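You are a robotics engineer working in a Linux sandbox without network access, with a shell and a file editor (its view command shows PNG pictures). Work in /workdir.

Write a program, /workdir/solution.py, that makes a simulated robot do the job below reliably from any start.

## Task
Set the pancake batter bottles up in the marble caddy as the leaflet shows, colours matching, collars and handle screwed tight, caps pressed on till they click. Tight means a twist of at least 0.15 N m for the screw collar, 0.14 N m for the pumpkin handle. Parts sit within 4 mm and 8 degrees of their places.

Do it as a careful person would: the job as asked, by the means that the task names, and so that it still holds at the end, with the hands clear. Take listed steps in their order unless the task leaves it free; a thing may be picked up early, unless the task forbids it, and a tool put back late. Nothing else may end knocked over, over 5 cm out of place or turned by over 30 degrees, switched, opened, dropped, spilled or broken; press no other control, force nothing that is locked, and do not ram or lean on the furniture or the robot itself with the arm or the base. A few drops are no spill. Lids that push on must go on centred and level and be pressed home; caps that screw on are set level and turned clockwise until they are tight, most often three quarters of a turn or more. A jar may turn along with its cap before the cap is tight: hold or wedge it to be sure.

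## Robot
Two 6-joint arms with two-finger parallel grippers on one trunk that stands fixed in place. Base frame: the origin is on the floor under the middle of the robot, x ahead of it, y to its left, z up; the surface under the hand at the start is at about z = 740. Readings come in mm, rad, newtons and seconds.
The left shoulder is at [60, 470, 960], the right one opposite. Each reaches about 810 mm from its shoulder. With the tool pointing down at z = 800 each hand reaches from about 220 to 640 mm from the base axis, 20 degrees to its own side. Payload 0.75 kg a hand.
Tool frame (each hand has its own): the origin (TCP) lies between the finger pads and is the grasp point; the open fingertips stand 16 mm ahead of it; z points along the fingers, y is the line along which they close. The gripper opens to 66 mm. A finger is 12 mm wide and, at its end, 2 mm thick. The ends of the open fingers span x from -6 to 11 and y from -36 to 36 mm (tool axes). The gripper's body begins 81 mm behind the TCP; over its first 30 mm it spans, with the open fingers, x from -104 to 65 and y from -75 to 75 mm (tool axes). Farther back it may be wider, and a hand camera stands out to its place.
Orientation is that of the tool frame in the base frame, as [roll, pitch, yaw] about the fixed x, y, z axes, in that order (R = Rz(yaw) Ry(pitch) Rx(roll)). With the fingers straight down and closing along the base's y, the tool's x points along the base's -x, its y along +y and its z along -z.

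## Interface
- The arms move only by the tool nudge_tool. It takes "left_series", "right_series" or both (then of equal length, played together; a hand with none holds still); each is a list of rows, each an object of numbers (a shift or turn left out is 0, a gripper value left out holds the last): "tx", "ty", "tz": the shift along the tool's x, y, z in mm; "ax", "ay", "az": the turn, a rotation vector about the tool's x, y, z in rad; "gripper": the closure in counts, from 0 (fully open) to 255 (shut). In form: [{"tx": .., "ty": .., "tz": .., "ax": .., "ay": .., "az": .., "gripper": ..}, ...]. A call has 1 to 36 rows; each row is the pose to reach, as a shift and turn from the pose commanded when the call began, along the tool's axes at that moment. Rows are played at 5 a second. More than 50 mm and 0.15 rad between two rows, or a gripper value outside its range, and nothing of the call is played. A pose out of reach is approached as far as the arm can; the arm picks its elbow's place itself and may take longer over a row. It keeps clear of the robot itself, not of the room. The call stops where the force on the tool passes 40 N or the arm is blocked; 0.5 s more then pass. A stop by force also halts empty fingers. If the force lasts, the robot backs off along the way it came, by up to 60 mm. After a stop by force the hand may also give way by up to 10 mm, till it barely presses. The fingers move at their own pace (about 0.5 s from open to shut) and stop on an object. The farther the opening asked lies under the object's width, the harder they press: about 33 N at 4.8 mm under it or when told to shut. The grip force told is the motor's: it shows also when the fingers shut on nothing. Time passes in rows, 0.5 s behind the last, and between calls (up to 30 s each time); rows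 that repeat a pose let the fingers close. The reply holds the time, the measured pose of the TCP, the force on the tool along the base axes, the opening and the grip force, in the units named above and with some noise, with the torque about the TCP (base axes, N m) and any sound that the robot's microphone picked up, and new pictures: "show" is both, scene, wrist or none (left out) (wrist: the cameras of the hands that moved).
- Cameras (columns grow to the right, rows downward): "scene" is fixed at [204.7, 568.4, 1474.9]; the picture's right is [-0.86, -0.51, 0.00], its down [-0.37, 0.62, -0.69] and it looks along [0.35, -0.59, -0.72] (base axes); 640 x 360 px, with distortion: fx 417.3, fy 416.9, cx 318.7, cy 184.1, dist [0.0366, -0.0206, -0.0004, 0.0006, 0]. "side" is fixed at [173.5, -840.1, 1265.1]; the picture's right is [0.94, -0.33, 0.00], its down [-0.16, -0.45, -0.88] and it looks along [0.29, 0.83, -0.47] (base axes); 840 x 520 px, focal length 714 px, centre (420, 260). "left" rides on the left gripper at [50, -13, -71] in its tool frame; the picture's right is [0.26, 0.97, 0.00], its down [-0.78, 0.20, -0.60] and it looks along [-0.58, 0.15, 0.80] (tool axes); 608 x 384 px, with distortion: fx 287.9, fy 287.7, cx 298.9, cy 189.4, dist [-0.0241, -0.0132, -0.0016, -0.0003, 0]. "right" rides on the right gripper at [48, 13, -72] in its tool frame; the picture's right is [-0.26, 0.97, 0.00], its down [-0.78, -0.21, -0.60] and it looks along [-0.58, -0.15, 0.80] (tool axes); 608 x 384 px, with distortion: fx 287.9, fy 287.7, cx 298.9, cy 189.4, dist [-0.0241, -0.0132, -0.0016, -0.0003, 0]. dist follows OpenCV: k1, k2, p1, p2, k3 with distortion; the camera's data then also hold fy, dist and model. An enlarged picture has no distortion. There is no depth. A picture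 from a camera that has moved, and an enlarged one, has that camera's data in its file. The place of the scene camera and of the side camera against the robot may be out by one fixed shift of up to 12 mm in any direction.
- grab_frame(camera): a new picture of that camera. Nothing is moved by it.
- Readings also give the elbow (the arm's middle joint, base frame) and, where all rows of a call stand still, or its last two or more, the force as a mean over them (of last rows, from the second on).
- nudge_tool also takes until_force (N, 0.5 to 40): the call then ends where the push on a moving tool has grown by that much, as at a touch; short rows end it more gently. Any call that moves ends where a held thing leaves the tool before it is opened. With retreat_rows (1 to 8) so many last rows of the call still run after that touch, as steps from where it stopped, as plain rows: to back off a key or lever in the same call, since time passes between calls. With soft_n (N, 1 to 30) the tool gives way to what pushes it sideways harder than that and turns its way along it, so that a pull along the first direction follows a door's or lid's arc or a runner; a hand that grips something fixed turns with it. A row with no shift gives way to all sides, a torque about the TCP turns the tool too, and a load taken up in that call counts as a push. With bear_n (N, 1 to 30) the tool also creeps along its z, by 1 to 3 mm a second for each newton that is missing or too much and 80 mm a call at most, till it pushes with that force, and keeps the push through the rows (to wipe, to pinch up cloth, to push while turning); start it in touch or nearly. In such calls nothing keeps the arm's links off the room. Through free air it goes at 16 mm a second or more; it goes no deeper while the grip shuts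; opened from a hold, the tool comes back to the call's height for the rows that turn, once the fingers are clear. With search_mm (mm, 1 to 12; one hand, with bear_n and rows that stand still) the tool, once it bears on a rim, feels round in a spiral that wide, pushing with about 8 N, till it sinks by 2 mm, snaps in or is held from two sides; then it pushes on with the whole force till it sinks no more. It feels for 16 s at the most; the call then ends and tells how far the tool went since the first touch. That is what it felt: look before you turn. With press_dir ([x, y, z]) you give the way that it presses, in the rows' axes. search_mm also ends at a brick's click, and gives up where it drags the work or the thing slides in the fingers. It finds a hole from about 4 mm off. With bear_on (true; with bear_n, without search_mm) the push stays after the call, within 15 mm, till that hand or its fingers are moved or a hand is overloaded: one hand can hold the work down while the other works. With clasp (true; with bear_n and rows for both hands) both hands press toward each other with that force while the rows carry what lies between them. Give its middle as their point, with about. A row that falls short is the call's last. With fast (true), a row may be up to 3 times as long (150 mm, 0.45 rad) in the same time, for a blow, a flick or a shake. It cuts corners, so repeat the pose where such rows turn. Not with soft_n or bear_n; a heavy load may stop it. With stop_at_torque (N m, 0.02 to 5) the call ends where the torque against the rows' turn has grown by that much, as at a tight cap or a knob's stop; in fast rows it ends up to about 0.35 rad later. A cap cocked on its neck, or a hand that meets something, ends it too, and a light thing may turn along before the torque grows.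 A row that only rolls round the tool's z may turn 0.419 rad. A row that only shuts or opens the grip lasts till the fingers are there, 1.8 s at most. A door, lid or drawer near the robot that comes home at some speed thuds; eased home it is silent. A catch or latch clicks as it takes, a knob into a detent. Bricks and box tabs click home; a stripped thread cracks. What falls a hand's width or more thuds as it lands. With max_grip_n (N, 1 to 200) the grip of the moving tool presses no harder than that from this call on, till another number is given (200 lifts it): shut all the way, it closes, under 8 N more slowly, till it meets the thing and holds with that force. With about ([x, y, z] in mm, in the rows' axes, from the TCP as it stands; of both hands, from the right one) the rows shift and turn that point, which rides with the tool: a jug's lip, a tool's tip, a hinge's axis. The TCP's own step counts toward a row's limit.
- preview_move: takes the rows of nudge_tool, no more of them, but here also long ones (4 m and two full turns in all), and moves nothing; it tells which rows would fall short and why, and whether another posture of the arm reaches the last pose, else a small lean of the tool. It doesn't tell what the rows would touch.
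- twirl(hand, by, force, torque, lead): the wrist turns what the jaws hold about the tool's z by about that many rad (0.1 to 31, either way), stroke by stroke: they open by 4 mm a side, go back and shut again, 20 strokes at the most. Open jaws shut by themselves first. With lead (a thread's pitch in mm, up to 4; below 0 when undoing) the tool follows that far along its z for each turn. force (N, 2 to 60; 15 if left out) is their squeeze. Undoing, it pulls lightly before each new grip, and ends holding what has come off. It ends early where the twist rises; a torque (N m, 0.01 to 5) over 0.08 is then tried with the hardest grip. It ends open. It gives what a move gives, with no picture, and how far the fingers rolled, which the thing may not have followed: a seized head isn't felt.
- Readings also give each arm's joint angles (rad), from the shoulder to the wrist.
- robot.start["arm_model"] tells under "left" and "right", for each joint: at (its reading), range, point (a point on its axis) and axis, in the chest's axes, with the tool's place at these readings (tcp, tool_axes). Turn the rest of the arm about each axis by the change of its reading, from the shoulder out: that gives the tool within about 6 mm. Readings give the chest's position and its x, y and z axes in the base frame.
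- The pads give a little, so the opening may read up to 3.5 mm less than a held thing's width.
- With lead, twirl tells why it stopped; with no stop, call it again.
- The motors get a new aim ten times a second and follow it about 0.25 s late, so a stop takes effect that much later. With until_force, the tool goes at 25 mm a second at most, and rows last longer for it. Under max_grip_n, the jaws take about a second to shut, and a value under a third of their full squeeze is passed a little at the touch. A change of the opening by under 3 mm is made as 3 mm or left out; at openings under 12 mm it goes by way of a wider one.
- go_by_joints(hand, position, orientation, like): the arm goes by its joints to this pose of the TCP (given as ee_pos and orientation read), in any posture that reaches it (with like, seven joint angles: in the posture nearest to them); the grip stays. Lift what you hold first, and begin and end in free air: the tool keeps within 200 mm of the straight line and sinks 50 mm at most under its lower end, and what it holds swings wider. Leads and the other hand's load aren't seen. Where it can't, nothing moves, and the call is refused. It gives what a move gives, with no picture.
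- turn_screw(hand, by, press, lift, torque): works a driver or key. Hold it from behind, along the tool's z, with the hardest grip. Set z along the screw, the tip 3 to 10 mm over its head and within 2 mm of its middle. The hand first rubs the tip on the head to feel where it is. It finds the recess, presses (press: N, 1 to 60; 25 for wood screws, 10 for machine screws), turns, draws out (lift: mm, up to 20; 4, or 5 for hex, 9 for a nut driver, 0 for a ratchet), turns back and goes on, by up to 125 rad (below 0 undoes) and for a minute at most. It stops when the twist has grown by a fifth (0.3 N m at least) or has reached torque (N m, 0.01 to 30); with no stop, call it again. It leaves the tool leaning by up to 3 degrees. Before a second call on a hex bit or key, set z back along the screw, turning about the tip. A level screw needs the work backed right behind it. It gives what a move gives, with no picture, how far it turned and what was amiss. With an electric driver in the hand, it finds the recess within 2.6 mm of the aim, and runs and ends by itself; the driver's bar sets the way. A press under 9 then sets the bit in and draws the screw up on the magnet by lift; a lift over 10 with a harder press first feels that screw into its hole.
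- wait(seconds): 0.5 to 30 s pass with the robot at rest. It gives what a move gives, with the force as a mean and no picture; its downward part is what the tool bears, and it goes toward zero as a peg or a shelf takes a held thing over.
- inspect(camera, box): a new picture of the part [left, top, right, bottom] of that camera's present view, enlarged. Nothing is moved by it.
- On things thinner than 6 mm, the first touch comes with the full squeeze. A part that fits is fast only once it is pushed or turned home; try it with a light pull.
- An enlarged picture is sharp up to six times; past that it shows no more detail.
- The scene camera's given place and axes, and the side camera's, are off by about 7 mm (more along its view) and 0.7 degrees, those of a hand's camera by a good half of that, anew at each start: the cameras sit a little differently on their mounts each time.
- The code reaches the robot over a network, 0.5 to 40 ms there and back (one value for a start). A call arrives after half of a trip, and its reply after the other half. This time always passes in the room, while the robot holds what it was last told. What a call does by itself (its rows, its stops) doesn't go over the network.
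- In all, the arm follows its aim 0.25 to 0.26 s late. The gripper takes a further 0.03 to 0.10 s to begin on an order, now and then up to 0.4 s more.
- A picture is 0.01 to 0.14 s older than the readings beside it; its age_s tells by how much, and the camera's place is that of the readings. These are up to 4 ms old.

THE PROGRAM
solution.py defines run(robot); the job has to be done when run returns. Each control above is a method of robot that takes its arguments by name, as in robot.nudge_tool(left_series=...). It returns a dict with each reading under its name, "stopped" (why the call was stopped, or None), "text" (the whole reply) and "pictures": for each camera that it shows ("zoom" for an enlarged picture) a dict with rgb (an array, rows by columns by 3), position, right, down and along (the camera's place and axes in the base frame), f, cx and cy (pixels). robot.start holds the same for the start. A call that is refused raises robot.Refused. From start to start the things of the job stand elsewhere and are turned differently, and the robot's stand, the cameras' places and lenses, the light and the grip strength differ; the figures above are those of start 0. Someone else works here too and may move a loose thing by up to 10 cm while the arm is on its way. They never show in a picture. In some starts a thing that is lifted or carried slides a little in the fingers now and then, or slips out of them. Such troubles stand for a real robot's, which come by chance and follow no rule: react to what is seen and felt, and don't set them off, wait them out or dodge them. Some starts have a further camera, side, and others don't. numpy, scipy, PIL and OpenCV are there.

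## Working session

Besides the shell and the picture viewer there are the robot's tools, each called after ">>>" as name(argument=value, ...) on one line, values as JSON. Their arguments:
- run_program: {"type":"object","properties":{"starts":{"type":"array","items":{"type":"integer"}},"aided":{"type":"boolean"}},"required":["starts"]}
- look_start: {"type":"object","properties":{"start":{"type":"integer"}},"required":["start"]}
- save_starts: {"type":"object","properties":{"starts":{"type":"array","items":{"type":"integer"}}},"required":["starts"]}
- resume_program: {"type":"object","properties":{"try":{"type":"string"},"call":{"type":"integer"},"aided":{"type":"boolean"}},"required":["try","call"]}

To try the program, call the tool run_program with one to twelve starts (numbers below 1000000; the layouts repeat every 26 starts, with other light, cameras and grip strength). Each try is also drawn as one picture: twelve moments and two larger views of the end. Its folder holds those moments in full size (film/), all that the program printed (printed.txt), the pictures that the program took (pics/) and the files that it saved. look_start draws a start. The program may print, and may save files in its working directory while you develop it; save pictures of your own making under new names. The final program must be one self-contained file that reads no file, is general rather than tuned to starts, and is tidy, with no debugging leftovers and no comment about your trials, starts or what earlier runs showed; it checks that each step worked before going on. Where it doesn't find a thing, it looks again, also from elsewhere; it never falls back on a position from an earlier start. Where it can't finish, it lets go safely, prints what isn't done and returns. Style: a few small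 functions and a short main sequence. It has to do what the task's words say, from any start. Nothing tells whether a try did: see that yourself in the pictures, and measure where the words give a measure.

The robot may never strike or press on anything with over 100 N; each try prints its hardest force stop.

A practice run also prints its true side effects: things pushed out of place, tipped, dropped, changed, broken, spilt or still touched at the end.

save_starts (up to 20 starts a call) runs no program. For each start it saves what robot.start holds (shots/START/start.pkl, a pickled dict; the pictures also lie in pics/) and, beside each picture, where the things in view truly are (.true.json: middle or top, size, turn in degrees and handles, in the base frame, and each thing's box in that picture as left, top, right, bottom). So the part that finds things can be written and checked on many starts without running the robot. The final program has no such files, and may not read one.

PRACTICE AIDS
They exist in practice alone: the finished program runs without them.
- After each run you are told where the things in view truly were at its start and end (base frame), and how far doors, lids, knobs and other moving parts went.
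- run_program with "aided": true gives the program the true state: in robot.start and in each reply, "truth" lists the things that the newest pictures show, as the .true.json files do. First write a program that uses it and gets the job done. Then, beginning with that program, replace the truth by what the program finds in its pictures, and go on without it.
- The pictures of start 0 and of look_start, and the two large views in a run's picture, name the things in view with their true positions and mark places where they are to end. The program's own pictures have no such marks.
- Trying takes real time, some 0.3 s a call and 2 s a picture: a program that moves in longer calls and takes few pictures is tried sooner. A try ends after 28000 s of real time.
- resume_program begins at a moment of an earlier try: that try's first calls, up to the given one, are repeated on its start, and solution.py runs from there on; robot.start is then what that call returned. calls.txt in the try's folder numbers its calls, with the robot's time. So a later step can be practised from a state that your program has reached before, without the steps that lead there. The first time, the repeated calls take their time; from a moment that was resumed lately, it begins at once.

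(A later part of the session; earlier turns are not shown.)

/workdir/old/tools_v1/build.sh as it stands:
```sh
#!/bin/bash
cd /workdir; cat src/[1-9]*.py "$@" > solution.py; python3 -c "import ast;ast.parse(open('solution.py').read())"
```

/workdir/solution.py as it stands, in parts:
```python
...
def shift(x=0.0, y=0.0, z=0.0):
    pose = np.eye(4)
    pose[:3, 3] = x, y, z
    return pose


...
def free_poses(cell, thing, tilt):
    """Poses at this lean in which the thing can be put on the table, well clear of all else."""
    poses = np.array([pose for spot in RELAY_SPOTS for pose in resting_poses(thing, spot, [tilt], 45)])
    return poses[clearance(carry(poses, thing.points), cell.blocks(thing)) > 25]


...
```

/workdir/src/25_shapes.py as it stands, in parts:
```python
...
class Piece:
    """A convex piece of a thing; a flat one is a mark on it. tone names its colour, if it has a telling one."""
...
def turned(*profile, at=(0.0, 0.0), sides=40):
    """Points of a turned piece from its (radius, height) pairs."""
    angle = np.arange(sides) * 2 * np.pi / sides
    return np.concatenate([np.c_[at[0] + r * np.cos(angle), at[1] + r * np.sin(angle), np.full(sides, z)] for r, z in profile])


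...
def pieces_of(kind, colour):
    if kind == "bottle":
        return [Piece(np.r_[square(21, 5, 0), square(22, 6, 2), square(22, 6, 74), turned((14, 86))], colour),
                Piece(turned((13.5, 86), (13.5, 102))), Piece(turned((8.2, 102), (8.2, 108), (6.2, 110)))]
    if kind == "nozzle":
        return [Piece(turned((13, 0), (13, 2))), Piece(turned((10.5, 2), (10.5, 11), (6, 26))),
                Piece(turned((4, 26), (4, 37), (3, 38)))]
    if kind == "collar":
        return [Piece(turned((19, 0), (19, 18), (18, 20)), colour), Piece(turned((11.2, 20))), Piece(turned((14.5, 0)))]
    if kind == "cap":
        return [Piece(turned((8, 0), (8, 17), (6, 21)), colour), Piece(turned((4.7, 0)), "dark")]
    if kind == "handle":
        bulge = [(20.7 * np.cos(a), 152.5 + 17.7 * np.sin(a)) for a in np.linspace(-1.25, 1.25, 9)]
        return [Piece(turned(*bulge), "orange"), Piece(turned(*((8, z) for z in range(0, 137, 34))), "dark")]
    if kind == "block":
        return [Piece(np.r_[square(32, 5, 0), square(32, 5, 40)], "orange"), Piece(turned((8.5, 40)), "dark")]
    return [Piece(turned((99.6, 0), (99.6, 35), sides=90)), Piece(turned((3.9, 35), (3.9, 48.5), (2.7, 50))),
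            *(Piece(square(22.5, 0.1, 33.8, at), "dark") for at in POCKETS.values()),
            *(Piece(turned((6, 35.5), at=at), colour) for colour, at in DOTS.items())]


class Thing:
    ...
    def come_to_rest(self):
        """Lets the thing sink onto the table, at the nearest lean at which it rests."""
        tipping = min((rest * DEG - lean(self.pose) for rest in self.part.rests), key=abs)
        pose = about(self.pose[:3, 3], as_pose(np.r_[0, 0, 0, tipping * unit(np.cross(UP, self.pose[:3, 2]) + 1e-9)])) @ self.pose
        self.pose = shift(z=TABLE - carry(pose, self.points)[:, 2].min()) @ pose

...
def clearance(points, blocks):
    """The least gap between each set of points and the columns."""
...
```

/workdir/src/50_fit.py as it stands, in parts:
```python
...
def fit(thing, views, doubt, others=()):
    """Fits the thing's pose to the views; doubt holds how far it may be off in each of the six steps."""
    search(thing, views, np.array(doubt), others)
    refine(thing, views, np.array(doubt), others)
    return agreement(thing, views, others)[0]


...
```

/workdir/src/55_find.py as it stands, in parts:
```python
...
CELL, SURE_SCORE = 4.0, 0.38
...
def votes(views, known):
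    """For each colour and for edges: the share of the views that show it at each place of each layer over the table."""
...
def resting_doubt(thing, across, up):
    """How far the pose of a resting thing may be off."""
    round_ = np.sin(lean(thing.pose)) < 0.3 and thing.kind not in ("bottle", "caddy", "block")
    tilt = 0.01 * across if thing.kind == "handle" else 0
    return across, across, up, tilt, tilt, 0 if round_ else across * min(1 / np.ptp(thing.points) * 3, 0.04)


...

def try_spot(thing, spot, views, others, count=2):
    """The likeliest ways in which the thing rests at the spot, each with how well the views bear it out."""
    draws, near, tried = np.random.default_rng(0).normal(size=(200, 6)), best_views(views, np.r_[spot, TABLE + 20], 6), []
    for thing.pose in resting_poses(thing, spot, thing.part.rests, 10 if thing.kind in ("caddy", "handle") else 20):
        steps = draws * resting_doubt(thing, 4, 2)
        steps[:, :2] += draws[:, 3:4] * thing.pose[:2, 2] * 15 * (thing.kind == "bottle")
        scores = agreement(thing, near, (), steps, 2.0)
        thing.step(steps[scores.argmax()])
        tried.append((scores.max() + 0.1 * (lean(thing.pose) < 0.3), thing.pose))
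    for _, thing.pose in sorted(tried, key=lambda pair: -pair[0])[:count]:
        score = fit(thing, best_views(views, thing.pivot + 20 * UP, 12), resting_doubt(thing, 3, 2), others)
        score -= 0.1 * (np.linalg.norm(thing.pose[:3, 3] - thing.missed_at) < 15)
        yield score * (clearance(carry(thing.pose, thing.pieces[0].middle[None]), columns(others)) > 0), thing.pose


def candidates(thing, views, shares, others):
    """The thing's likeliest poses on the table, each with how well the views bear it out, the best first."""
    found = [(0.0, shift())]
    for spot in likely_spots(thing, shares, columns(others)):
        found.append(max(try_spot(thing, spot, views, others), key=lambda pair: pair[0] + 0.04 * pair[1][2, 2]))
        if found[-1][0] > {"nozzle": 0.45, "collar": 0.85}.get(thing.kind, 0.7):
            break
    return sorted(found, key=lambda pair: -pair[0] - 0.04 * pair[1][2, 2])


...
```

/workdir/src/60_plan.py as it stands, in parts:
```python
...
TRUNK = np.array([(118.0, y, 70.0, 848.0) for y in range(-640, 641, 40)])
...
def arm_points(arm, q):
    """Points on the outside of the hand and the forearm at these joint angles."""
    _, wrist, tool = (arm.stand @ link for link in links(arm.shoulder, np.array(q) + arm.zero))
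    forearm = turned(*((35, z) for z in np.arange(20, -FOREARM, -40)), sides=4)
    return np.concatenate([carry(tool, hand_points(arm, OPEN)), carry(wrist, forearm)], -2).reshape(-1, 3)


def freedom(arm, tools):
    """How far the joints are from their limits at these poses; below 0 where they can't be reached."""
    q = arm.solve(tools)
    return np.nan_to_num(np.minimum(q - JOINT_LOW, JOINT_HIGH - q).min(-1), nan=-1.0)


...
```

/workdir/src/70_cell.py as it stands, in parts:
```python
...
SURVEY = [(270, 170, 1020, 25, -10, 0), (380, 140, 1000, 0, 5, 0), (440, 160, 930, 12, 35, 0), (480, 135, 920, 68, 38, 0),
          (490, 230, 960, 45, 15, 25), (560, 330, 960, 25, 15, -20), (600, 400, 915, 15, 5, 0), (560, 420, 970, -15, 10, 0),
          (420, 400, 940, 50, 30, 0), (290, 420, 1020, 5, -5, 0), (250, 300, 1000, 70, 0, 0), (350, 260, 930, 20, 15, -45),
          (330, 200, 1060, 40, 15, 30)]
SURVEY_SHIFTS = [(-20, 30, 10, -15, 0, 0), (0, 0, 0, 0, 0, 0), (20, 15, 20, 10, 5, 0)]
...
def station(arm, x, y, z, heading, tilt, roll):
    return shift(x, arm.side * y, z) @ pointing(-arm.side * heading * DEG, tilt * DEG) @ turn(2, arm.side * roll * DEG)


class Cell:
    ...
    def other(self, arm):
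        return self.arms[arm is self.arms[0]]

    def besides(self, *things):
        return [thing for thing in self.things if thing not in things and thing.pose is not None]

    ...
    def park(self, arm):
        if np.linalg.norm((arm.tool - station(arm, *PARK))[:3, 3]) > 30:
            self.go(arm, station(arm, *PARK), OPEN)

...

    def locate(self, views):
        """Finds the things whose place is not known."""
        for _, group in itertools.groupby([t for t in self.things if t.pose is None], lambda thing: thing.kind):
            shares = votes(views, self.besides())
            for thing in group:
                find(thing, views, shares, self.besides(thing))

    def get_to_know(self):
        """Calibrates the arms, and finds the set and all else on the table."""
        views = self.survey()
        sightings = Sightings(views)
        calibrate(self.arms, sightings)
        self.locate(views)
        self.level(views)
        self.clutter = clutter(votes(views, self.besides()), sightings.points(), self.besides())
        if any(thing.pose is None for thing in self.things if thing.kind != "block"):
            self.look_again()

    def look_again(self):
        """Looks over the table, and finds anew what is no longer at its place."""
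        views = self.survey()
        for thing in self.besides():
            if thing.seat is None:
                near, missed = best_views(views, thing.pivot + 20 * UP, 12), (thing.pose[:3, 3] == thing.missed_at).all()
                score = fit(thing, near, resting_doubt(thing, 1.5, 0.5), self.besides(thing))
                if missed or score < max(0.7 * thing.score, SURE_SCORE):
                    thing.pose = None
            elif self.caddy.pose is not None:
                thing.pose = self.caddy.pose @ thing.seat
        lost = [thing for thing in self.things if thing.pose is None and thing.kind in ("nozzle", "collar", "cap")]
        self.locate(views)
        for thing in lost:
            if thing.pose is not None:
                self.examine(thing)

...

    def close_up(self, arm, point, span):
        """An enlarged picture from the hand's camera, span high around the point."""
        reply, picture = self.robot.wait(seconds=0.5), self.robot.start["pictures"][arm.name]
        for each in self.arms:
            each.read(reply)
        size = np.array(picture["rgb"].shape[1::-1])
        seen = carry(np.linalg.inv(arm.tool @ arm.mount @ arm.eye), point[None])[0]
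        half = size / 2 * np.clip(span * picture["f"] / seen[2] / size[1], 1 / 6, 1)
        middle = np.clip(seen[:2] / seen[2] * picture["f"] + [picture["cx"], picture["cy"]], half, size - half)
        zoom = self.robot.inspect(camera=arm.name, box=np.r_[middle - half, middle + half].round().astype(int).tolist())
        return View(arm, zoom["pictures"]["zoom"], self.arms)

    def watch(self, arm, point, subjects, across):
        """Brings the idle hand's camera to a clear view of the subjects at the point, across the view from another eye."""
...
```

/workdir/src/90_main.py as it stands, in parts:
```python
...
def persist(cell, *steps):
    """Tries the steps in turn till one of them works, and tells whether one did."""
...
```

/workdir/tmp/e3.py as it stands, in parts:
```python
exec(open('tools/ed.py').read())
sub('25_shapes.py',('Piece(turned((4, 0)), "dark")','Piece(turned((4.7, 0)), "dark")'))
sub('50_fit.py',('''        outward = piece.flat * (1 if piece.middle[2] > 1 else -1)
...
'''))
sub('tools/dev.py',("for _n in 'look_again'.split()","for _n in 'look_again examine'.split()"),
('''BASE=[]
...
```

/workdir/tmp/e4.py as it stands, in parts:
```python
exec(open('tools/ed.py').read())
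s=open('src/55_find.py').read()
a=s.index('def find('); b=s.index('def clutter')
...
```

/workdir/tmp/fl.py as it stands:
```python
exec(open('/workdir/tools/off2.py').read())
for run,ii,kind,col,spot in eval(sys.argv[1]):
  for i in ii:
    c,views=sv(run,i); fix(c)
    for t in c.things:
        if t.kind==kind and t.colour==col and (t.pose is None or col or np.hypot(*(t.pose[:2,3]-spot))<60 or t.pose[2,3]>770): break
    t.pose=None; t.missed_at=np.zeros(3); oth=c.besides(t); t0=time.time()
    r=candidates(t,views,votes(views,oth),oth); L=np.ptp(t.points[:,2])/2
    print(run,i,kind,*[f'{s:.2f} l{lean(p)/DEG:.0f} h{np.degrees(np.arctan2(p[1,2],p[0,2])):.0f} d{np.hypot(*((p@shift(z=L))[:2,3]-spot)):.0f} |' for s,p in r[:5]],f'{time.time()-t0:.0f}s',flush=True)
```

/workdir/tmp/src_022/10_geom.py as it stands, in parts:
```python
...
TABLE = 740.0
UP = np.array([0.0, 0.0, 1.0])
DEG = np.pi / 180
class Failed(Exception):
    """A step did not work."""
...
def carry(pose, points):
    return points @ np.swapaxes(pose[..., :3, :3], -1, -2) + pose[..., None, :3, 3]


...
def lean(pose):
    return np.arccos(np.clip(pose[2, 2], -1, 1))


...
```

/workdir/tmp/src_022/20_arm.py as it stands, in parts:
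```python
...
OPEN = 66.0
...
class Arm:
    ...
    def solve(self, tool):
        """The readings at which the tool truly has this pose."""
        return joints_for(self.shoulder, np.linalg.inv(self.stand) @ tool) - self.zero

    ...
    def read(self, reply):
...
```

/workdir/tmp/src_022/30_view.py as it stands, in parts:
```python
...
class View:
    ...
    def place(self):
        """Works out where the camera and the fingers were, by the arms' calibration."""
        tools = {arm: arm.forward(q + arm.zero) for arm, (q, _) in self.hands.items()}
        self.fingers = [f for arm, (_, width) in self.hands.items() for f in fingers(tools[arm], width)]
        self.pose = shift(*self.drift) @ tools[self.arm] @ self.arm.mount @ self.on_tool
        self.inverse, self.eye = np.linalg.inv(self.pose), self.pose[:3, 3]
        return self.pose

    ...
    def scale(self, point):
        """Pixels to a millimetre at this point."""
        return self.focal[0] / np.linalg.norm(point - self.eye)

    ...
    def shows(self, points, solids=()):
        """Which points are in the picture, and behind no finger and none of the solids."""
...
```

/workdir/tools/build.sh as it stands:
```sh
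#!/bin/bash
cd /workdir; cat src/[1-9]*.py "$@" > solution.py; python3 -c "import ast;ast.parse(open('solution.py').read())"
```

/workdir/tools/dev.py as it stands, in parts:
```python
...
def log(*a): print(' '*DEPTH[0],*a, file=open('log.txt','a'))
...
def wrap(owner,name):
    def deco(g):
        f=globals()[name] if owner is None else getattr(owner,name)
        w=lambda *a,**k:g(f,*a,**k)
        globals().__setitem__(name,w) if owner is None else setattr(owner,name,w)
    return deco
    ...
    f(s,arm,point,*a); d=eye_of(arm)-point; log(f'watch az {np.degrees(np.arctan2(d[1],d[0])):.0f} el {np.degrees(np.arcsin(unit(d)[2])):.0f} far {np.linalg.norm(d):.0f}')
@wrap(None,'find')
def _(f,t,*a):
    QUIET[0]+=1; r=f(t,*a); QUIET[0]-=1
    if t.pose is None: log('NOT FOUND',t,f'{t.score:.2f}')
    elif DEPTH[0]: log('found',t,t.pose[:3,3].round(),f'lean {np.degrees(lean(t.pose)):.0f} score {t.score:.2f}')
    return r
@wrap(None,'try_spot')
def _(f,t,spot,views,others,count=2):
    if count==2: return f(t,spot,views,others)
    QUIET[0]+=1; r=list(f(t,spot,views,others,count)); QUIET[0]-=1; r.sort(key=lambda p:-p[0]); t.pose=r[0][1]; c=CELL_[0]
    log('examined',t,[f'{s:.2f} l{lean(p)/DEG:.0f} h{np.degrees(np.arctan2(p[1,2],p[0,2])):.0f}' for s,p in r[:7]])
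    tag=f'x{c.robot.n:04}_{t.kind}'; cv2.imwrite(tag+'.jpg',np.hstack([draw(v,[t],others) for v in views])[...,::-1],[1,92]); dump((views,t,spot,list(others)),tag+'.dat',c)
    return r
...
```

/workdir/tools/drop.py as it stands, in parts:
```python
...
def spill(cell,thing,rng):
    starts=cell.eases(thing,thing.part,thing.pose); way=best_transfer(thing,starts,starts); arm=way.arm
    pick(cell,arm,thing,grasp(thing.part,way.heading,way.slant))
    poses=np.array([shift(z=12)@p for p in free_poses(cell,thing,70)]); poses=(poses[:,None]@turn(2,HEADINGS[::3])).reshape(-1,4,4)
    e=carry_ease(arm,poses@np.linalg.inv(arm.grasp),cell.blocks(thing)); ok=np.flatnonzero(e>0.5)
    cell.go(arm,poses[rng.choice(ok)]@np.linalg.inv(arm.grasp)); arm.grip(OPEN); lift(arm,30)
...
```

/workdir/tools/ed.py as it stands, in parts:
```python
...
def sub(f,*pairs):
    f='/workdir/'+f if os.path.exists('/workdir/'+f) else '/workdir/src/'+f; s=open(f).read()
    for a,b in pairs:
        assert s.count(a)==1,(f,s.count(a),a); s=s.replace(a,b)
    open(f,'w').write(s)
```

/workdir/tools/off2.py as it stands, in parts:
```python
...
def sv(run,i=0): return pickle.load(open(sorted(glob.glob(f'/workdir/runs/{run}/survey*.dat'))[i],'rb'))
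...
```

```bash
cd /workdir; cat > tmp/e5.py <<'E'
exec(open('tools/ed.py').read())
sub('25_shapes.py',('''[Piece(turned((13, 0), (13, 2))), Piece(turned((10.5, 2), (10.5, 11), (6, 26))),''','''[Piece(turned((10.5, 2), (10.5, 11), (6, 26))), Piece(turned((13, 0), (13, 2))),'''))
sub('55_find.py',('def try_spot(thing, spot, views, others, count=2):','def try_spot(thing, spot, views, others, count):'),
('def candidates(thing, views, shares, others):','def candidates(thing, views, shares, others, count):'),
('try_spot(thing, spot, views, others), key','try_spot(thing, spot, views, others, count), key'))
s=open('src/70_cell.py').read()
a=s.index('    def locate('); b=s.index('    def get_to_know')
s=s[:a]+'''    def locate(self, views, thorough):
        """Finds the things whose place is not known; if thorough, it goes near the small ones to be sure."""
        for kind, group in itertools.groupby([t for t in self.things if t.pose is None], lambda thing: thing.kind):
            shares, closely = votes(views, self.besides()), thorough and kind in ("nozzle", "collar", "cap")
            for thing in group:
                for thing.score, thing.pose in candidates(thing, views, shares, self.besides(), 5 if thorough else 2)[:5]:
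                    if thing.score > 0.2 and persist(self, lambda _: self.examine(thing)) if closely else thing.score > SURE_SCORE:
                        break
                else:
                    thing.score, thing.pose = 0.0, None

    def examine(self, thing):
        """Sees from close by, and from two sides, which way up a small thing has come to rest."""
        point, views = np.r_[carry(thing.pose, thing.pieces[0].middle[None])[0, :2], TABLE + 20], []
        arm, others = self.arms[int(point[1] < 0)], self.besides(thing)
        self.park(self.other(arm))
        for _ in range(2):
            self.watch(arm, point, [thing], views[-1].eye if views else point + UP)
            views.append(self.close_up(arm, point + 5 * UP, 100))
        self.park(arm)
        _, thing.pose = max(try_spot(thing, point[:2], views, others, 10), key=lambda pair: pair[0])
        if fit(thing, views, resting_doubt(thing, 3, 1), others) < SURE_SCORE:
            raise Failed(f"the {thing} is not where it seemed to be")
        thing.come_to_rest()

'''+s[b:]
a=s.index('        lost = [thing'); b=s.index('    def close_up')
s=s[:a]+'        self.locate(views, True)\n\n'+s[b:]
s=s.replace('        self.locate(views)\n','        self.locate(views, False)\n')
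open('src/70_cell.py','w').write(s)
sub('tools/dev.py',('''@wrap(None,'find')
def _(f,t,*a):
    QUIET[0]+=1; r=f(t,*a); QUIET[0]-=1
    if t.pose is None: log('NOT FOUND',t,f'{t.score:.2f}')
    elif DEPTH[0]: log('found',t,t.pose[:3,3].round(),f'lean {np.degrees(lean(t.pose)):.0f} score {t.score:.2f}')
''','''@wrap(None,'candidates')
def _(f,t,*a):
    QUIET[0]+=1; r=f(t,*a); QUIET[0]-=1
    if DEPTH[0] or r[0][0]<SURE_SCORE: log('found',t,*[f'{p[:3,3].round()} l{lean(p)/DEG:.0f} {s:.2f}' for s,p in r[:3] if s])
'''),('''def _(f,t,spot,views,others,count=2):
    if count==2: return f(t,spot,views,others)''','''def _(f,t,spot,views,others,count):
    if count<10: return f(t,spot,views,others,count)'''))
E
python tmp/e5.py; sed -i 's/candidates(t,views,votes(views,oth),oth)/candidates(t,views,votes(views,oth),oth,5)/' tmp/fl.py
(python tmp/fl.py "[('024_start11',(2,3,4,5,6),'nozzle',None,(353,-43))]" > tmp/a.txt 2>&1 &
python tmp/fl.py "[('024_start1',(2,3),'nozzle',None,(393,-128)),('024_start4',(2,),'nozzle',None,(382,-158)),('024_start11',(4,5),'bottle','green',(399,170))]" > tmp/b.txt 2>&1; wait); cat tmp/a.txt tmp/b.txt
cat > tmp/cov.py <<'E'
exec(open('/workdir/tools/off2.py').read())
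c,views=sv('022_start29',0); v0=views[0]
import copy
def mk(arm,place):
    v=copy.copy([w for w in views if w.arm is arm][0]); v.hands={a:(a.solve(station(a,*place)),OPEN) for a in (arm,*c.arms)}; v.place(); return v
xs,ys=np.arange(520,190,-60),np.arange(560,-1,-56); P=np.array([(x,y,755.) for x in xs for y in ys])
def cover(places):
    vs=[mk(a,p) for p in places for a in c.arms]
    n=sum(v.shows(P)*np.array([v.scale(p) for p in P])**2 for v in vs).reshape(len(xs),len(ys))
    for x,r in zip(xs,n): print(x,r.round(1))
cover(SURVEY); 
for p in eval(sys.argv[1]):
    a,b=c.arms; q=a.solve(station(a,*p)); print(p,np.degrees(q).round(),'free',freedom(a,station(a,*p)).round(2),'gap',cKDTree(arm_points(a,q)).query(arm_points(b,b.solve(station(b,*p))))[0].min().round(),'trunk',clearance(arm_points(a,q),TRUNK).round())
cover(SURVEY+eval(sys.argv[1]))
E
python tmp/cov.py "[(300,200,925,90,0,0),(290,180,925,-60,0,0)]"
```

```text
024_start11 2 nozzle 0.40 l104 h-101 d3 | 0.26 l104 h-109 d589 | 0.26 l104 h-1 d441 | 0.26 l104 h-5 d700 | 0.25 l104 h-9 d702 | 14s
024_start11 3 nozzle 0.46 l104 h-108 d2 | 0.00 l0 h0 d356 | 3s
024_start11 4 nozzle 0.43 l104 h47 d431 | 0.41 l104 h-105 d3 | 0.35 l104 h-93 d552 | 0.28 l104 h75 d431 | 0.23 l104 h-47 d412 | 16s
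024_start11 5 nozzle 0.41 l104 h-104 d2 | 0.26 l104 h-2 d702 | 0.26 l104 h-100 d592 | 0.25 l104 h-7 d704 | 0.23 l104 h-7 d436 | 16s
024_start11 6 nozzle 0.43 l104 h-104 d3 | 0.34 l0 h142 d696 | 0.29 l104 h-67 d579 | 0.29 l104 h72 d430 | 0.28 l104 h-165 d251 | 16s
024_start1 2 nozzle 0.37 l104 h-95 d486 | 0.36 l104 h-174 d6 | 0.29 l104 h-27 d641 | 0.28 l104 h159 d677 | 0.25 l104 h176 d730 | 17s
024_start1 3 nozzle 0.40 l0 h-5 d142 | 0.38 l104 h-160 d6 | 0.29 l104 h-16 d641 | 0.20 l0 h106 d676 | 0.22 l104 h158 d678 | 12s
024_start4 2 nozzle 0.45 l104 h-71 d9 | 0.00 l0 h0 d413 | 2s
024_start11 4 bottle 0.87 l90 h93 d5 | 0.00 l0 h0 d434 | 3s
024_start11 5 bottle 0.83 l90 h93 d5 | 0.00 l0 h0 d434 | 4s
520 [1.5 1.5 1.6 2.8 3.6 3.4 4.7 6.1 4.3 5.6 4.9]
460 [1.2 1.3 1.9 2.5 3.9 2.8 3.3 5.1 4.5 3.8 5.5]
400 [0.6 1.3 1.5 2.2 3.4 2.8 4.3 4.  4.8 4.2 2.4]
340 [0.7 1.1 2.  3.4 3.8 4.1 2.3 2.3 3.  2.8 2.2]
280 [0.6 1.  1.9 2.2 3.3 2.5 2.5 1.5 1.5 1.3 1.6]
220 [0.6 0.  0.  0.  0.  1.4 1.4 1.3 0.7 1.9 1.9]
(300, 200, 925, 90, 0, 0) [-48.   6. 109.  -0.  65.  42.] free 0.92 gap 192.0 trunk 100.0
(290, 180, 925, -60, 0, 0) [ -52.    7.  107.    0.   65. -112.] free 0.85 gap 230.0 trunk 100.0
520 [1.8 1.9 2.  3.2 3.8 3.6 5.7 7.1 4.6 5.6 4.9]
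460 [1.5 1.7 2.4 3.2 4.7 3.1 4.5 6.3 5.7 4.3 6.6]
400 [0.9 1.7 2.  3.  4.4 3.9 5.7 6.5 6.1 5.5 3.6]
340 [1.  1.5 2.5 4.3 4.8 5.3 5.1 5.2 4.4 4.2 3.6]
280 [0.9 1.4 2.4 3.  4.3 3.7 5.4 4.5 3.  2.7 3. ]
220 [0.6 0.  0.2 0.2 0.2 2.7 2.9 4.2 1.1 2.5 3.3]
```

```bash
cd /workdir; python - <<'E'
exec(open('tools/ed.py').read())
sub('70_cell.py',('''(250, 300, 1000, 70, 0, 0), (350, 260, 930, 20, 15, -45),
          (330, 200, 1060, 40, 15, 30)]''','''(250, 300, 1000, 70, 0, 0), (300, 200, 925, 90, 0, 0),
          (290, 180, 925, -60, 0, 0), (350, 260, 930, 20, 15, -45), (330, 200, 1060, 40, 15, 30)]'''))
sub('tools/drop.py',("free_poses(cell,thing,70)","free_poses(cell,thing,80)"),("shift(z=12)@p","shift(z=10)@p"))
E
echo "nozzle cap bottle nozzle" > tmp/drop; tools/build.sh tools/dev.py tools/drop.py; python -m py_compile solution.py
```

```text
(no output)
```

>>> run_program(starts=[1,13,14,16,19,11], aided=true)

```text
start 1: the program ran to its end; ended at 707 s after 321 calls; force stops 0; side effects: none; picture: runs/025_start1/film.png
truly, at the start (base frame, mm): batter bottle middle [361.0, 332.0, 795.0], turned 172.0 degrees; piping nozzle middle [421.0, 276.0, 759.0], turned 102.0 degrees; batter bottle middle [510.0, 255.0, 795.0], turned 100.0 degrees; piping nozzle middle [258.0, -83.0, 759.0], turned 39.0 degrees; batter bottle middle [375.0, 62.0, 795.0], turned -166.0 degrees; piping nozzle middle [545.0, -46.0, 759.0], turned -79.0 degrees; screw collar middle [490.0, -210.0, 750.0], turned 153.0 degrees; nozzle cap middle [586.0, -295.0, 751.0], turned -88.0 degrees; screw collar middle [470.0, -98.0, 750.0], turned 39.0 degrees; nozzle cap middle [600.0, -143.0, 751.0], turned -58.0 degrees; screw collar middle [693.0, -198.0,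 750.0], turned 154.0 degrees; nozzle cap middle [348.0, -54.0, 751.0], turned -12.0 degrees; pumpkin handle middle [735.0, 413.0, 755.0], turned 43.0 degrees; marble caddy middle [540.0, 90.0, 765.0], turned -90.0 degrees
truly, at the end (base frame, mm): batter bottle middle [289.0, 151.0, 795.0], turned 151.0 degrees; piping nozzle middle [390.0, 152.0, 759.0], turned -64.0 degrees; batter bottle middle [510.0, 255.0, 795.0], turned 100.0 degrees; piping nozzle middle [289.0, 48.0, 759.0], turned -178.0 degrees; batter bottle middle [375.0, 62.0, 795.0], turned -166.0 degrees; piping nozzle middle [342.0, -145.0, 759.0], turned -147.0 degrees; screw collar middle [490.0, -210.0, 750.0], turned 153.0 degrees; nozzle cap middle [586.0, -295.0, 751.0], turned -88.0 degrees; screw collar middle [470.0, -98.0, 750.0], turned 39.0 degrees; nozzle cap middle [600.0, -143.0, 751.0], turned -58.0 degrees; screw collar middle [693.0, -198.0, 750.0], turned 154.0 degrees; nozzle cap middle [341.0, -53.0, 751.0], turned 79.0 degrees; pumpkin handle middle [735.0, 413.0, 755.0], turned 43.0 degrees; sugar pumpkin middle [430.0, 540.0, 769.0], turned -90.0 degrees; fence biscuit middle [430.0, 622.0, 771.0], turned -90.0 degrees; bat biscuit middle [485.0, 630.0, 781.0], turned -90.0 degrees
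Trouble: the purple cap is not where it was.

start 13: the program ran to its end; ended at 709 s after 333 calls; force stops 0; side effects: none; picture: runs/025_start13/film.png
truly, at the start (base frame, mm): batter bottle middle [360.0, 158.0, 795.0], turned 126.0 degrees; piping nozzle middle [607.0, -123.0, 759.0], turned -44.0 degrees; batter bottle middle [508.0, 414.0, 795.0], turned -38.0 degrees; piping nozzle middle [644.0, -235.0, 759.0], turned -151.0 degrees; batter bottle middle [404.0, 365.0, 795.0], turned -32.0 degrees; piping nozzle middle [626.0, -286.0, 759.0], turned 124.0 degrees; screw collar middle [338.0, -85.0, 750.0], turned 10.0 degrees; nozzle cap middle [525.0, -281.0, 751.0], turned -14.0 degrees; screw collar middle [438.0, -113.0, 750.0], turned 71.0 degrees; nozzle cap middle [461.0, -197.0, 751.0], turned -93.0 degrees; screw collar middle [704.0, -205.0, 750.0], turned -121.0 degrees; nozzle cap middle [657.0, -54.0, 751.0], turned -8.0 degrees; pumpkin handle middle [615.0, 289.0, 755.0], turned -63.0 degrees; marble caddy middle [540.0, 90.0, 765.0], turned -90.0 degrees; handle rest middle [650.0, 390.0, 760.0], turned -90.0 degrees; sugar pumpkin middle [430.0, 540.0, 769.0], turned -90.0 degrees
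truly, at the end (base frame, mm): batter bottle middle [360.0, 158.0, 795.0], turned 126.0 degrees; piping nozzle middle [607.0, -123.0, 759.0], turned -44.0 degrees; batter bottle middle [508.0, 414.0, 795.0], turned -38.0 degrees; piping nozzle middle [338.0, -152.0, 759.0], turned 12.0 degrees; batter bottle middle [287.0, -5.0, 795.0], turned 101.0 degrees; piping nozzle middle [626.0, -286.0, 759.0], turned 124.0 degrees; screw collar middle [338.0, -85.0, 750.0], turned 10.0 degrees; nozzle cap middle [525.0, -281.0, 751.0], turned -14.0 degrees; screw collar middle [438.0, -113.0, 750.0], turned 71.0 degrees; nozzle cap middle [461.0, -197.0, 751.0], turned -93.0 degrees; screw collar middle [704.0, -205.0, 750.0], turned -121.0 degrees; nozzle cap middle [336.0, 48.0, 751.0], turned 169.0 degrees; pumpkin handle middle [615.0, 289.0, 755.0], turned -63.0 degrees; sugar pumpkin middle [430.0, 540.0, 769.0], turned -90.0 degrees; fence biscuit middle [430.0, 622.0, 771.0], turned -90.0 degrees; bat biscuit middle [485.0, 630.0, 781.0], turned -90.0 degrees

start 14: the program ran to its end; ended at 559 s after 268 calls; force stops 0; side effects: none; picture: runs/025_start14/film.png
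truly, at the start (base frame, mm): batter bottle middle [445.0, 136.0, 795.0], turned -135.0 degrees; piping nozzle middle [436.0, 213.0, 759.0], turned -68.0 degrees; batter bottle middle [541.0, 196.0, 795.0], turned 78.0 degrees; piping nozzle middle [659.0, -299.0, 759.0], turned 135.0 degrees; batter bottle middle [497.0, 300.0, 795.0], turned -46.0 degrees; piping nozzle middle [314.0, -144.0, 759.0], turned -44.0 degrees; screw collar middle [572.0, -271.0, 750.0], turned 136.0 degrees; nozzle cap middle [458.0, -457.0, 751.0], turned 154.0 degrees; screw collar middle [347.0, -15.0, 750.0], turned 62.0 degrees; nozzle cap middle [393.0, -134.0, 751.0], turned 63.0 degrees; screw collar middle [457.0, -240.0, 750.0], turned 93.0 degrees; nozzle cap middle [517.0, -292.0, 751.0], turned -33.0 degrees; pumpkin handle middle [757.0, 266.0, 755.0], turned -131.0 degrees; marble caddy middle [540.0, -60.0, 765.0], turned -90.0 degrees; sugar pumpkin middle [430.0, 390.0, 769.0], turned -90.0 degrees
truly, at the end (base frame, mm): batter bottle middle [445.0, 136.0, 795.0], turned -135.0 degrees; piping nozzle middle [436.0, 213.0, 759.0], turned -68.0 degrees; batter bottle middle [541.0, 196.0, 795.0], turned 78.0 degrees; piping nozzle middle [659.0, -299.0, 759.0], turned 135.0 degrees; batter bottle middle [290.0, 51.0, 795.0], turned 165.0 degrees; piping nozzle middle [288.0, -149.0, 759.0], turned -22.0 degrees; screw collar middle [572.0, -271.0, 750.0], turned 136.0 degrees; nozzle cap middle [339.0, -101.0, 751.0], turned 174.0 degrees; screw collar middle [347.0, -15.0, 750.0], turned 62.0 degrees; nozzle cap middle [393.0, -134.0, 751.0], turned 63.0 degrees; screw collar middle [457.0, -240.0, 750.0], turned 93.0 degrees; nozzle cap middle [517.0,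 -292.0, 751.0], turned -33.0 degrees; pumpkin handle middle [757.0, 266.0, 755.0], turned -131.0 degrees; sugar pumpkin middle [430.0, 390.0, 769.0], turned -90.0 degrees; fence biscuit middle [430.0, 472.0, 771.0], turned -90.0 degrees; bat biscuit middle [485.0, 480.0, 781.0], turned -90.0 degrees

start 16: the program ran to its end; ended at 680 s after 311 calls; force stops 0; side effects: none; picture: runs/025_start16/film.png
truly, at the start (base frame, mm): batter bottle middle [389.0, 12.0, 795.0], turned 166.0 degrees; piping nozzle middle [499.0, -91.0, 759.0], turned 80.0 degrees; batter bottle middle [512.0, 417.0, 795.0], turned 84.0 degrees; piping nozzle middle [277.0, -127.0, 759.0], turned -27.0 degrees; batter bottle middle [795.0, 380.0, 795.0], turned -18.0 degrees; piping nozzle middle [412.0, -131.0, 759.0], turned 98.0 degrees; screw collar middle [556.0, -251.0, 750.0], turned -23.0 degrees; nozzle cap middle [623.0, -200.0, 751.0], turned 36.0 degrees; screw collar middle [285.0, -7.0, 750.0], turned 41.0 degrees; nozzle cap middle [673.0, -171.0, 751.0], turned -167.0 degrees; screw collar middle [371.0, 223.0, 750.0], turned 17.0 degrees; nozzle cap middle [645.0, -51.0, 751.0], turned -10.0 degrees; pumpkin handle middle [492.0, 262.0, 755.0], turned -16.0 degrees; marble caddy middle [540.0, 90.0, 765.0], turned -90.0 degrees
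truly, at the end (base frame, mm): batter bottle middle [389.0, 12.0, 795.0], turned 166.0 degrees; piping nozzle middle [337.0, -146.0, 759.0], turned 109.0 degrees; batter bottle middle [284.0, 152.0, 795.0], turned 86.0 degrees; piping nozzle middle [383.0, 150.0, 759.0], turned -68.0 degrees; batter bottle middle [795.0, 380.0, 795.0], turned -18.0 degrees; piping nozzle middle [412.0, -131.0, 759.0], turned 98.0 degrees; screw collar middle [556.0, -251.0, 750.0], turned -23.0 degrees; nozzle cap middle [623.0, -200.0, 751.0], turned 36.0 degrees; screw collar middle [285.0, -7.0, 750.0], turned 41.0 degrees; nozzle cap middle [333.0, 103.0, 751.0], turned -51.0 degrees; screw collar middle [371.0, 223.0, 750.0], turned 17.0 degrees; nozzle cap middle [645.0, -51.0, 751.0], turned -10.0 degrees; pumpkin handle middle [492.0, 262.0, 755.0], turned -16.0 degrees; sugar pumpkin middle [430.0, 540.0, 769.0], turned -90.0 degrees; fence biscuit middle [430.0, 622.0, 771.0], turned -90.0 degrees; bat biscuit middle [485.0, 630.0, 781.0], turned -90.0 degrees

start 19: the program ran to its end; ended at 628 s after 306 calls; force stops 0; side effects: none; picture: runs/025_start19/film.png
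truly, at the start (base frame, mm): batter bottle middle [336.0, 34.0, 795.0], turned 163.0 degrees; piping nozzle middle [458.0, -142.0, 759.0], turned -96.0 degrees; batter bottle middle [433.0, 147.0, 795.0], turned -51.0 degrees; piping nozzle middle [608.0, -225.0, 759.0], turned 170.0 degrees; batter bottle middle [618.0, 158.0, 795.0], turned -118.0 degrees; piping nozzle middle [530.0, -183.0, 759.0], turned 7.0 degrees; screw collar middle [374.0, -100.0, 750.0], turned 31.0 degrees; nozzle cap middle [549.0, -387.0, 751.0], turned -23.0 degrees; screw collar middle [623.0, -344.0, 750.0], turned -64.0 degrees; nozzle cap middle [611.0, -186.0, 751.0], turned 173.0 degrees; screw collar middle [442.0, -323.0, 750.0], turned 149.0 degrees; nozzle cap middle [370.0, -189.0, 751.0], turned 59.0 degrees; pumpkin handle middle [397.0, 294.0, 755.0], turned -89.0 degrees; marble caddy middle [540.0, -10.0, 765.0], turned -90.0 degrees; sugar pumpkin middle [430.0, 440.0, 769.0], turned -90.0 degrees; handle rest middle [650.0, 290.0, 760.0], turned -90.0 degrees
truly, at the end (base frame, mm): batter bottle middle [336.0, 34.0, 795.0], turned 163.0 degrees; piping nozzle middle [458.0, -142.0, 759.0], turned -96.0 degrees; batter bottle middle [433.0, 147.0, 795.0], turned -51.0 degrees; piping nozzle middle [291.0, -155.0, 759.0], turned -105.0 degrees; batter bottle middle [292.0, -53.0, 795.0], turned 154.0 degrees; piping nozzle middle [291.0, 145.0, 759.0], turned 19.0 degrees; screw collar middle [374.0, -100.0, 750.0], turned 31.0 degrees; nozzle cap middle [549.0, -387.0, 751.0], turned -23.0 degrees; screw collar middle [623.0, -344.0, 750.0], turned -64.0 degrees; nozzle cap middle [611.0, -186.0, 751.0], turned 173.0 degrees; screw collar middle [442.0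, -323.0, 750.0], turned 149.0 degrees; nozzle cap middle [393.0, -155.0, 751.0], turned 152.0 degrees; pumpkin handle middle [397.0, 294.0, 755.0], turned -89.0 degrees; sugar pumpkin middle [430.0, 440.0, 769.0], turned -90.0 degrees; fence biscuit middle [430.0, 522.0, 771.0], turned -90.0 degrees; bat biscuit middle [485.0, 530.0, 781.0], turned -90.0 degrees
Trouble: the right arm was stopped: stopped in row 5 (right hand): the held thing left the tool; the commanded pose is now the measured one.

start 11: the program ran to its end; ended at 569 s after 273 calls; force stops 0; side effects: none; picture: runs/025_start11/film.png
truly, at the start (base frame, mm): batter bottle middle [614.0, 90.0, 795.0], turned -114.0 degrees; piping nozzle middle [388.0, -25.0, 759.0], turned 124.0 degrees; batter bottle middle [576.0, 305.0, 795.0], turned -102.0 degrees; piping nozzle middle [352.0, -296.0, 759.0], turned 50.0 degrees; batter bottle middle [537.0, 238.0, 795.0], turned -178.0 degrees; piping nozzle middle [675.0, -380.0, 759.0], turned -137.0 degrees; screw collar middle [577.0, -208.0, 750.0], turned -13.0 degrees; nozzle cap middle [404.0, -228.0, 751.0], turned -26.0 degrees; screw collar middle [621.0, -285.0, 750.0], turned 13.0 degrees; nozzle cap middle [539.0, -265.0, 751.0], turned 39.0 degrees; screw collar middle [382.0, -121.0, 750.0], turned -40.0 degrees; nozzle cap middle [671.0, -264.0, 751.0], turned -34.0 degrees; pumpkin handle middle [641.0, 154.0, 755.0], turned -95.0 degrees; marble caddy middle [590.0, -60.0, 765.0], turned -90.0 degrees
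truly, at the end (base frame, mm): batter bottle middle [614.0, 90.0, 795.0], turned -114.0 degrees; piping nozzle middle [388.0, -25.0, 759.0], turned 124.0 degrees; batter bottle middle [576.0, 305.0, 795.0], turned -102.0 degrees; piping nozzle middle [352.0, -296.0, 759.0], turned 50.0 degrees; batter bottle middle [288.0, 2.0, 795.0], turned 78.0 degrees; piping nozzle middle [293.0, -145.0, 759.0], turned 16.0 degrees; screw collar middle [577.0, -208.0, 750.0], turned -13.0 degrees; nozzle cap middle [404.0, -228.0, 751.0], turned -26.0 degrees; screw collar middle [621.0, -285.0, 750.0], turned 13.0 degrees; nozzle cap middle [339.0, -46.0, 751.0], turned 8.0 degrees; screw collar middle [382.0, -121.0, 750.0], turned -40.0 degrees; nozzle cap middle [671.0, -264.0, 751.0], turned -34.0 degrees; pumpkin handle middle [641.0, 154.0, 755.0], turned -95.0 degrees; sugar pumpkin middle [480.0, 390.0, 769.0], turned -90.0 degrees; fence biscuit middle [480.0, 472.0, 771.0], turned -90.0 degrees; bat biscuit middle [535.0, 480.0, 781.0], turned -90.0 degrees
```

```bash
cd /workdir; for s in 1 13 14 16 19 11; do echo "=== $s"; grep -E "####|examined|state|FAILED|found " runs/025_start$s/log.txt | grep -v saved | sed "s/^ *//; s/Failed//; s/'//g" | cut -c1-90 | tr '\n' '|'; echo; done; grep -B12 -A3 "held thing left" runs/025_start19/log.txt | cut -c1-170 | head -24;  grep -B6 "cap is not where" runs/025_start1/log.txt | cut -c1-170
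```

```text
=== 1
#### drop nozzle|state nozzle [ 342. -148.  740.] 0.0|#### fetched nozzle lean 1.2832643792885365|#### drop purple cap|state purple cap [342. -49. 740.] 0.0|FAILED (the purple cap is not where it was)|found purple cap [402. -85. 740.] l0 0.90|examined purple cap [0.77 l0 h-82, 0.49 l180 h127, 0.42 l90 h169, 0.39 l90 h-90, 0.32 l90 |state purple cap [402. -85. 740.] 0.0|#### fetched purple cap lean 0.6554569687968551|#### drop orange bottle|state orange bottle [290. 150. 741.] 6.097163388881822e-06|#### fetched orange bottle lean 0.5688659947699507|#### drop nozzle|found nozzle [259. -83. 740.] l0 0.44 [393. 150. 738.] l0 0.44 [663. 494. 758.] l104 0.27|examined nozzle [0.50 l0 h-49, 0.23 l104 h79, 0.21 l104 h-154, 0.19 l104 h99, 0.17 l104 h-|found nozzle [393. 150. 738.] l0 0.44 [663. 494. 758.] l104 0.27 [398. 520. 754.] l104 0.2|examined nozzle [0.62 l0 h-148, 0.27 l104 h-150, 0.25 l104 h-137, 0.25 l104 h-67, 0.22 l10|state nozzle [258. -85. 740.] 8.537736462515939e-07|#### fetched nozzle lean 3.498052701236408|
=== 13
#### drop nozzle|state nozzle [ 294. -149.  739.] 0.0|#### fetched nozzle lean 1.0652406560208993|#### drop purple cap|found purple cap [ 324. -113.  748.] l90 0.86|examined purple cap [0.74 l90 h-143, 0.74 l90 h-142, 0.74 l90 h-142, 0.74 l90 h-142, 0.59 |state purple cap [ 324. -114.  748.] 90.0|#### fetched purple cap lean 0.8592395227903014|#### drop purple bottle|state purple bottle [288. 100. 740.] 6.097163388881822e-06|#### fetched purple bottle lean 0.8840262829828482|#### drop nozzle|state nozzle [ 292. -150.  740.] 0.0|#### fetched nozzle lean 1.0284572487761892|
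=== 14
#### drop nozzle|state nozzle [ 289. -150.  738.] 0.0|#### fetched nozzle lean 2.2638587913246933|#### drop orange cap|state orange cap [ 339. -100.  740.] 1.2074182697257333e-06|#### fetched orange cap lean 1.9996777616937251|#### drop purple bottle|state purple bottle [291. 149. 740.] 4.517745487845102e-06|#### fetched purple bottle lean 0.8785540441138836|#### drop nozzle|state nozzle [ 290. -149.  738.] 0.0|#### fetched nozzle lean 1.0337918674545574|
=== 16
#### drop nozzle|FAILED (the nozzle is not where it was)|found nozzle [ 462. -127.  739.] l0 0.55|examined nozzle [0.49 l0 h125, 0.26 l104 h-156, 0.25 l104 h-21, 0.23 l104 h-21, 0.23 l104 |state nozzle [ 462. -127.  740.] 0.0|#### fetched nozzle lean 2.684847656281196|#### drop green cap|found green cap [ 343. -108.  744.] l0 0.80|examined green cap [0.79 l180 h-10, 0.66 l0 h109, 0.42 l90 h73, 0.40 l90 h70, 0.36 l90 h-1|state green cap [ 343. -108.  761.] 180.0|#### fetched green cap lean 0.1498359044266314|#### drop green bottle|state green bottle [291. 149. 740.] 6.156649318399953e-06|#### fetched green bottle lean 0.5920858683659873|#### drop nozzle|state nozzle [290. -99. 739.] 0.0|#### fetched nozzle lean 3.647523710144916|
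=== 19
#### drop nozzle|state nozzle [ 292. -148.  740.] 8.537736462515939e-07|#### fetched nozzle lean 1.1047254572912226|#### drop purple cap|FAILED (the right arm was stopped: stopped in row 5 (right hand): the held thing left the |found purple cap [ 469. -213.  748.] l90 0.90|examined purple cap [0.72 l90 h160, 0.72 l90 h159, 0.72 l90 h160, 0.72 l90 h160, 0.72 l90 |state purple cap [ 468. -212.  748.] 90.0|#### fetched purple cap lean 1.1001768047533655|#### drop purple bottle|state purple bottle [292. 149. 739.] 5.598568198963992e-06|#### fetched purple bottle lean 0.6567046989312763|#### drop nozzle|state nozzle [293. 100. 740.] 0.0|#### fetched nozzle lean 0.2524904664769503|
=== 11
found block [481. 393. 737.] l0 0.16 [669. 234. 740.] l0 0.16 [470. 533. 737.] l0 0.07|#### drop nozzle|FAILED (the nozzle is not where it was)|found block [704. 234. 739.] l0 0.88|found nozzle [ 654. -328.  738.] l0 0.46|examined nozzle [0.54 l0 h-41, 0.24 l104 h-24, 0.22 l104 h-21, 0.21 l104 h-28, 0.19 l104 h|state nozzle [ 653. -327.  740.] 0.0|#### fetched nozzle lean 1.0667084695739153|#### drop green cap|state green cap [340. -49. 740.] 0.0|#### fetched green cap lean 0.2952036913248482|#### drop purple bottle|state purple bottle [291. 148. 739.] 4.9783130603797145e-06|#### fetched purple bottle lean 0.37150189848550225|#### drop nozzle|state nozzle [ 292. -148.  740.] 8.537736462515939e-07|#### fetched nozzle lean 1.5583870953248926|
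   settle 2 [0.64 1.12 0.97] [ 0.1 -0.4  0.3]
   let_go #77 t186 right nozzle
 #### drop purple cap
 pick #81 t195 right purple cap [ 1. -0. 23.]
  fit purple cap 0.60 pivot [-0.64 -0.22 -0.18] turn [-0.  0. -0.]  v0084_cap
  settle 1 [-0.78 -0.6   2.84] [-0.3  0.3  0.2]
  settle 1 [0.49 0.46 1.17] [ 0.  -0.1  0.1]
    grip [ 369.2 -185.4  764.1] F [ 0.9 -0.6 -1.1] T [ 0.    0.02 -0.02] -0.02 w 15.1 5.1
    grip [ 369.3 -185.3  764.2] F [ 0.3  0.9 -0.7] T [-0.02  0.01 -0.02] -0.03 w 14.6 30.3
 spill failed a cannot be empty unless no samples are taken
 withdraw #91 t211
  set_down #92 t212 right [290. -50. 740.]
      ! 93 nudge_tool stopped in row 5 (right hand): the held thing left the tool; the commanded pose is now the measured one []
   FAILED Failed('the right arm was stopped: stopped in row 5 (right hand): the held thing left the tool; the commanded pose is now the measured one')
 withdraw #93 t214
 look_again #96 t222
  fit caddy 0.89 pivot [-0.13  0.15 -0.03] turn [0.   0.   0.09] 
  fit nozzle 0.60 pivot [ 0.36 -0.05  0.02] turn [ 0.  0. -0.] 
  fit nozzle 0.43 pivot [-0.45  0.4  -0.18] turn [-0. -0. -0.]    v0124_nozzle
 == saved c0124_found t 267 cpu 79
    state purple cap [342. -49. 740.] 0.0
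 pick #124 t267 left purple cap [-1.  3. 22.]
  fit purple cap -0.01 pivot [-0.5  -0.55 -0.05] turn [0. 0. 0.]  v0128_cap
  FAILED Failed('the purple cap is not where it was')
```

```bash
cd /workdir; tools/build.sh tools/dev.py; python -m py_compile solution.py; cp solution.py tmp/sol_026.py; ls tmp/only 2>/dev/null
```

```text
(no output)
```

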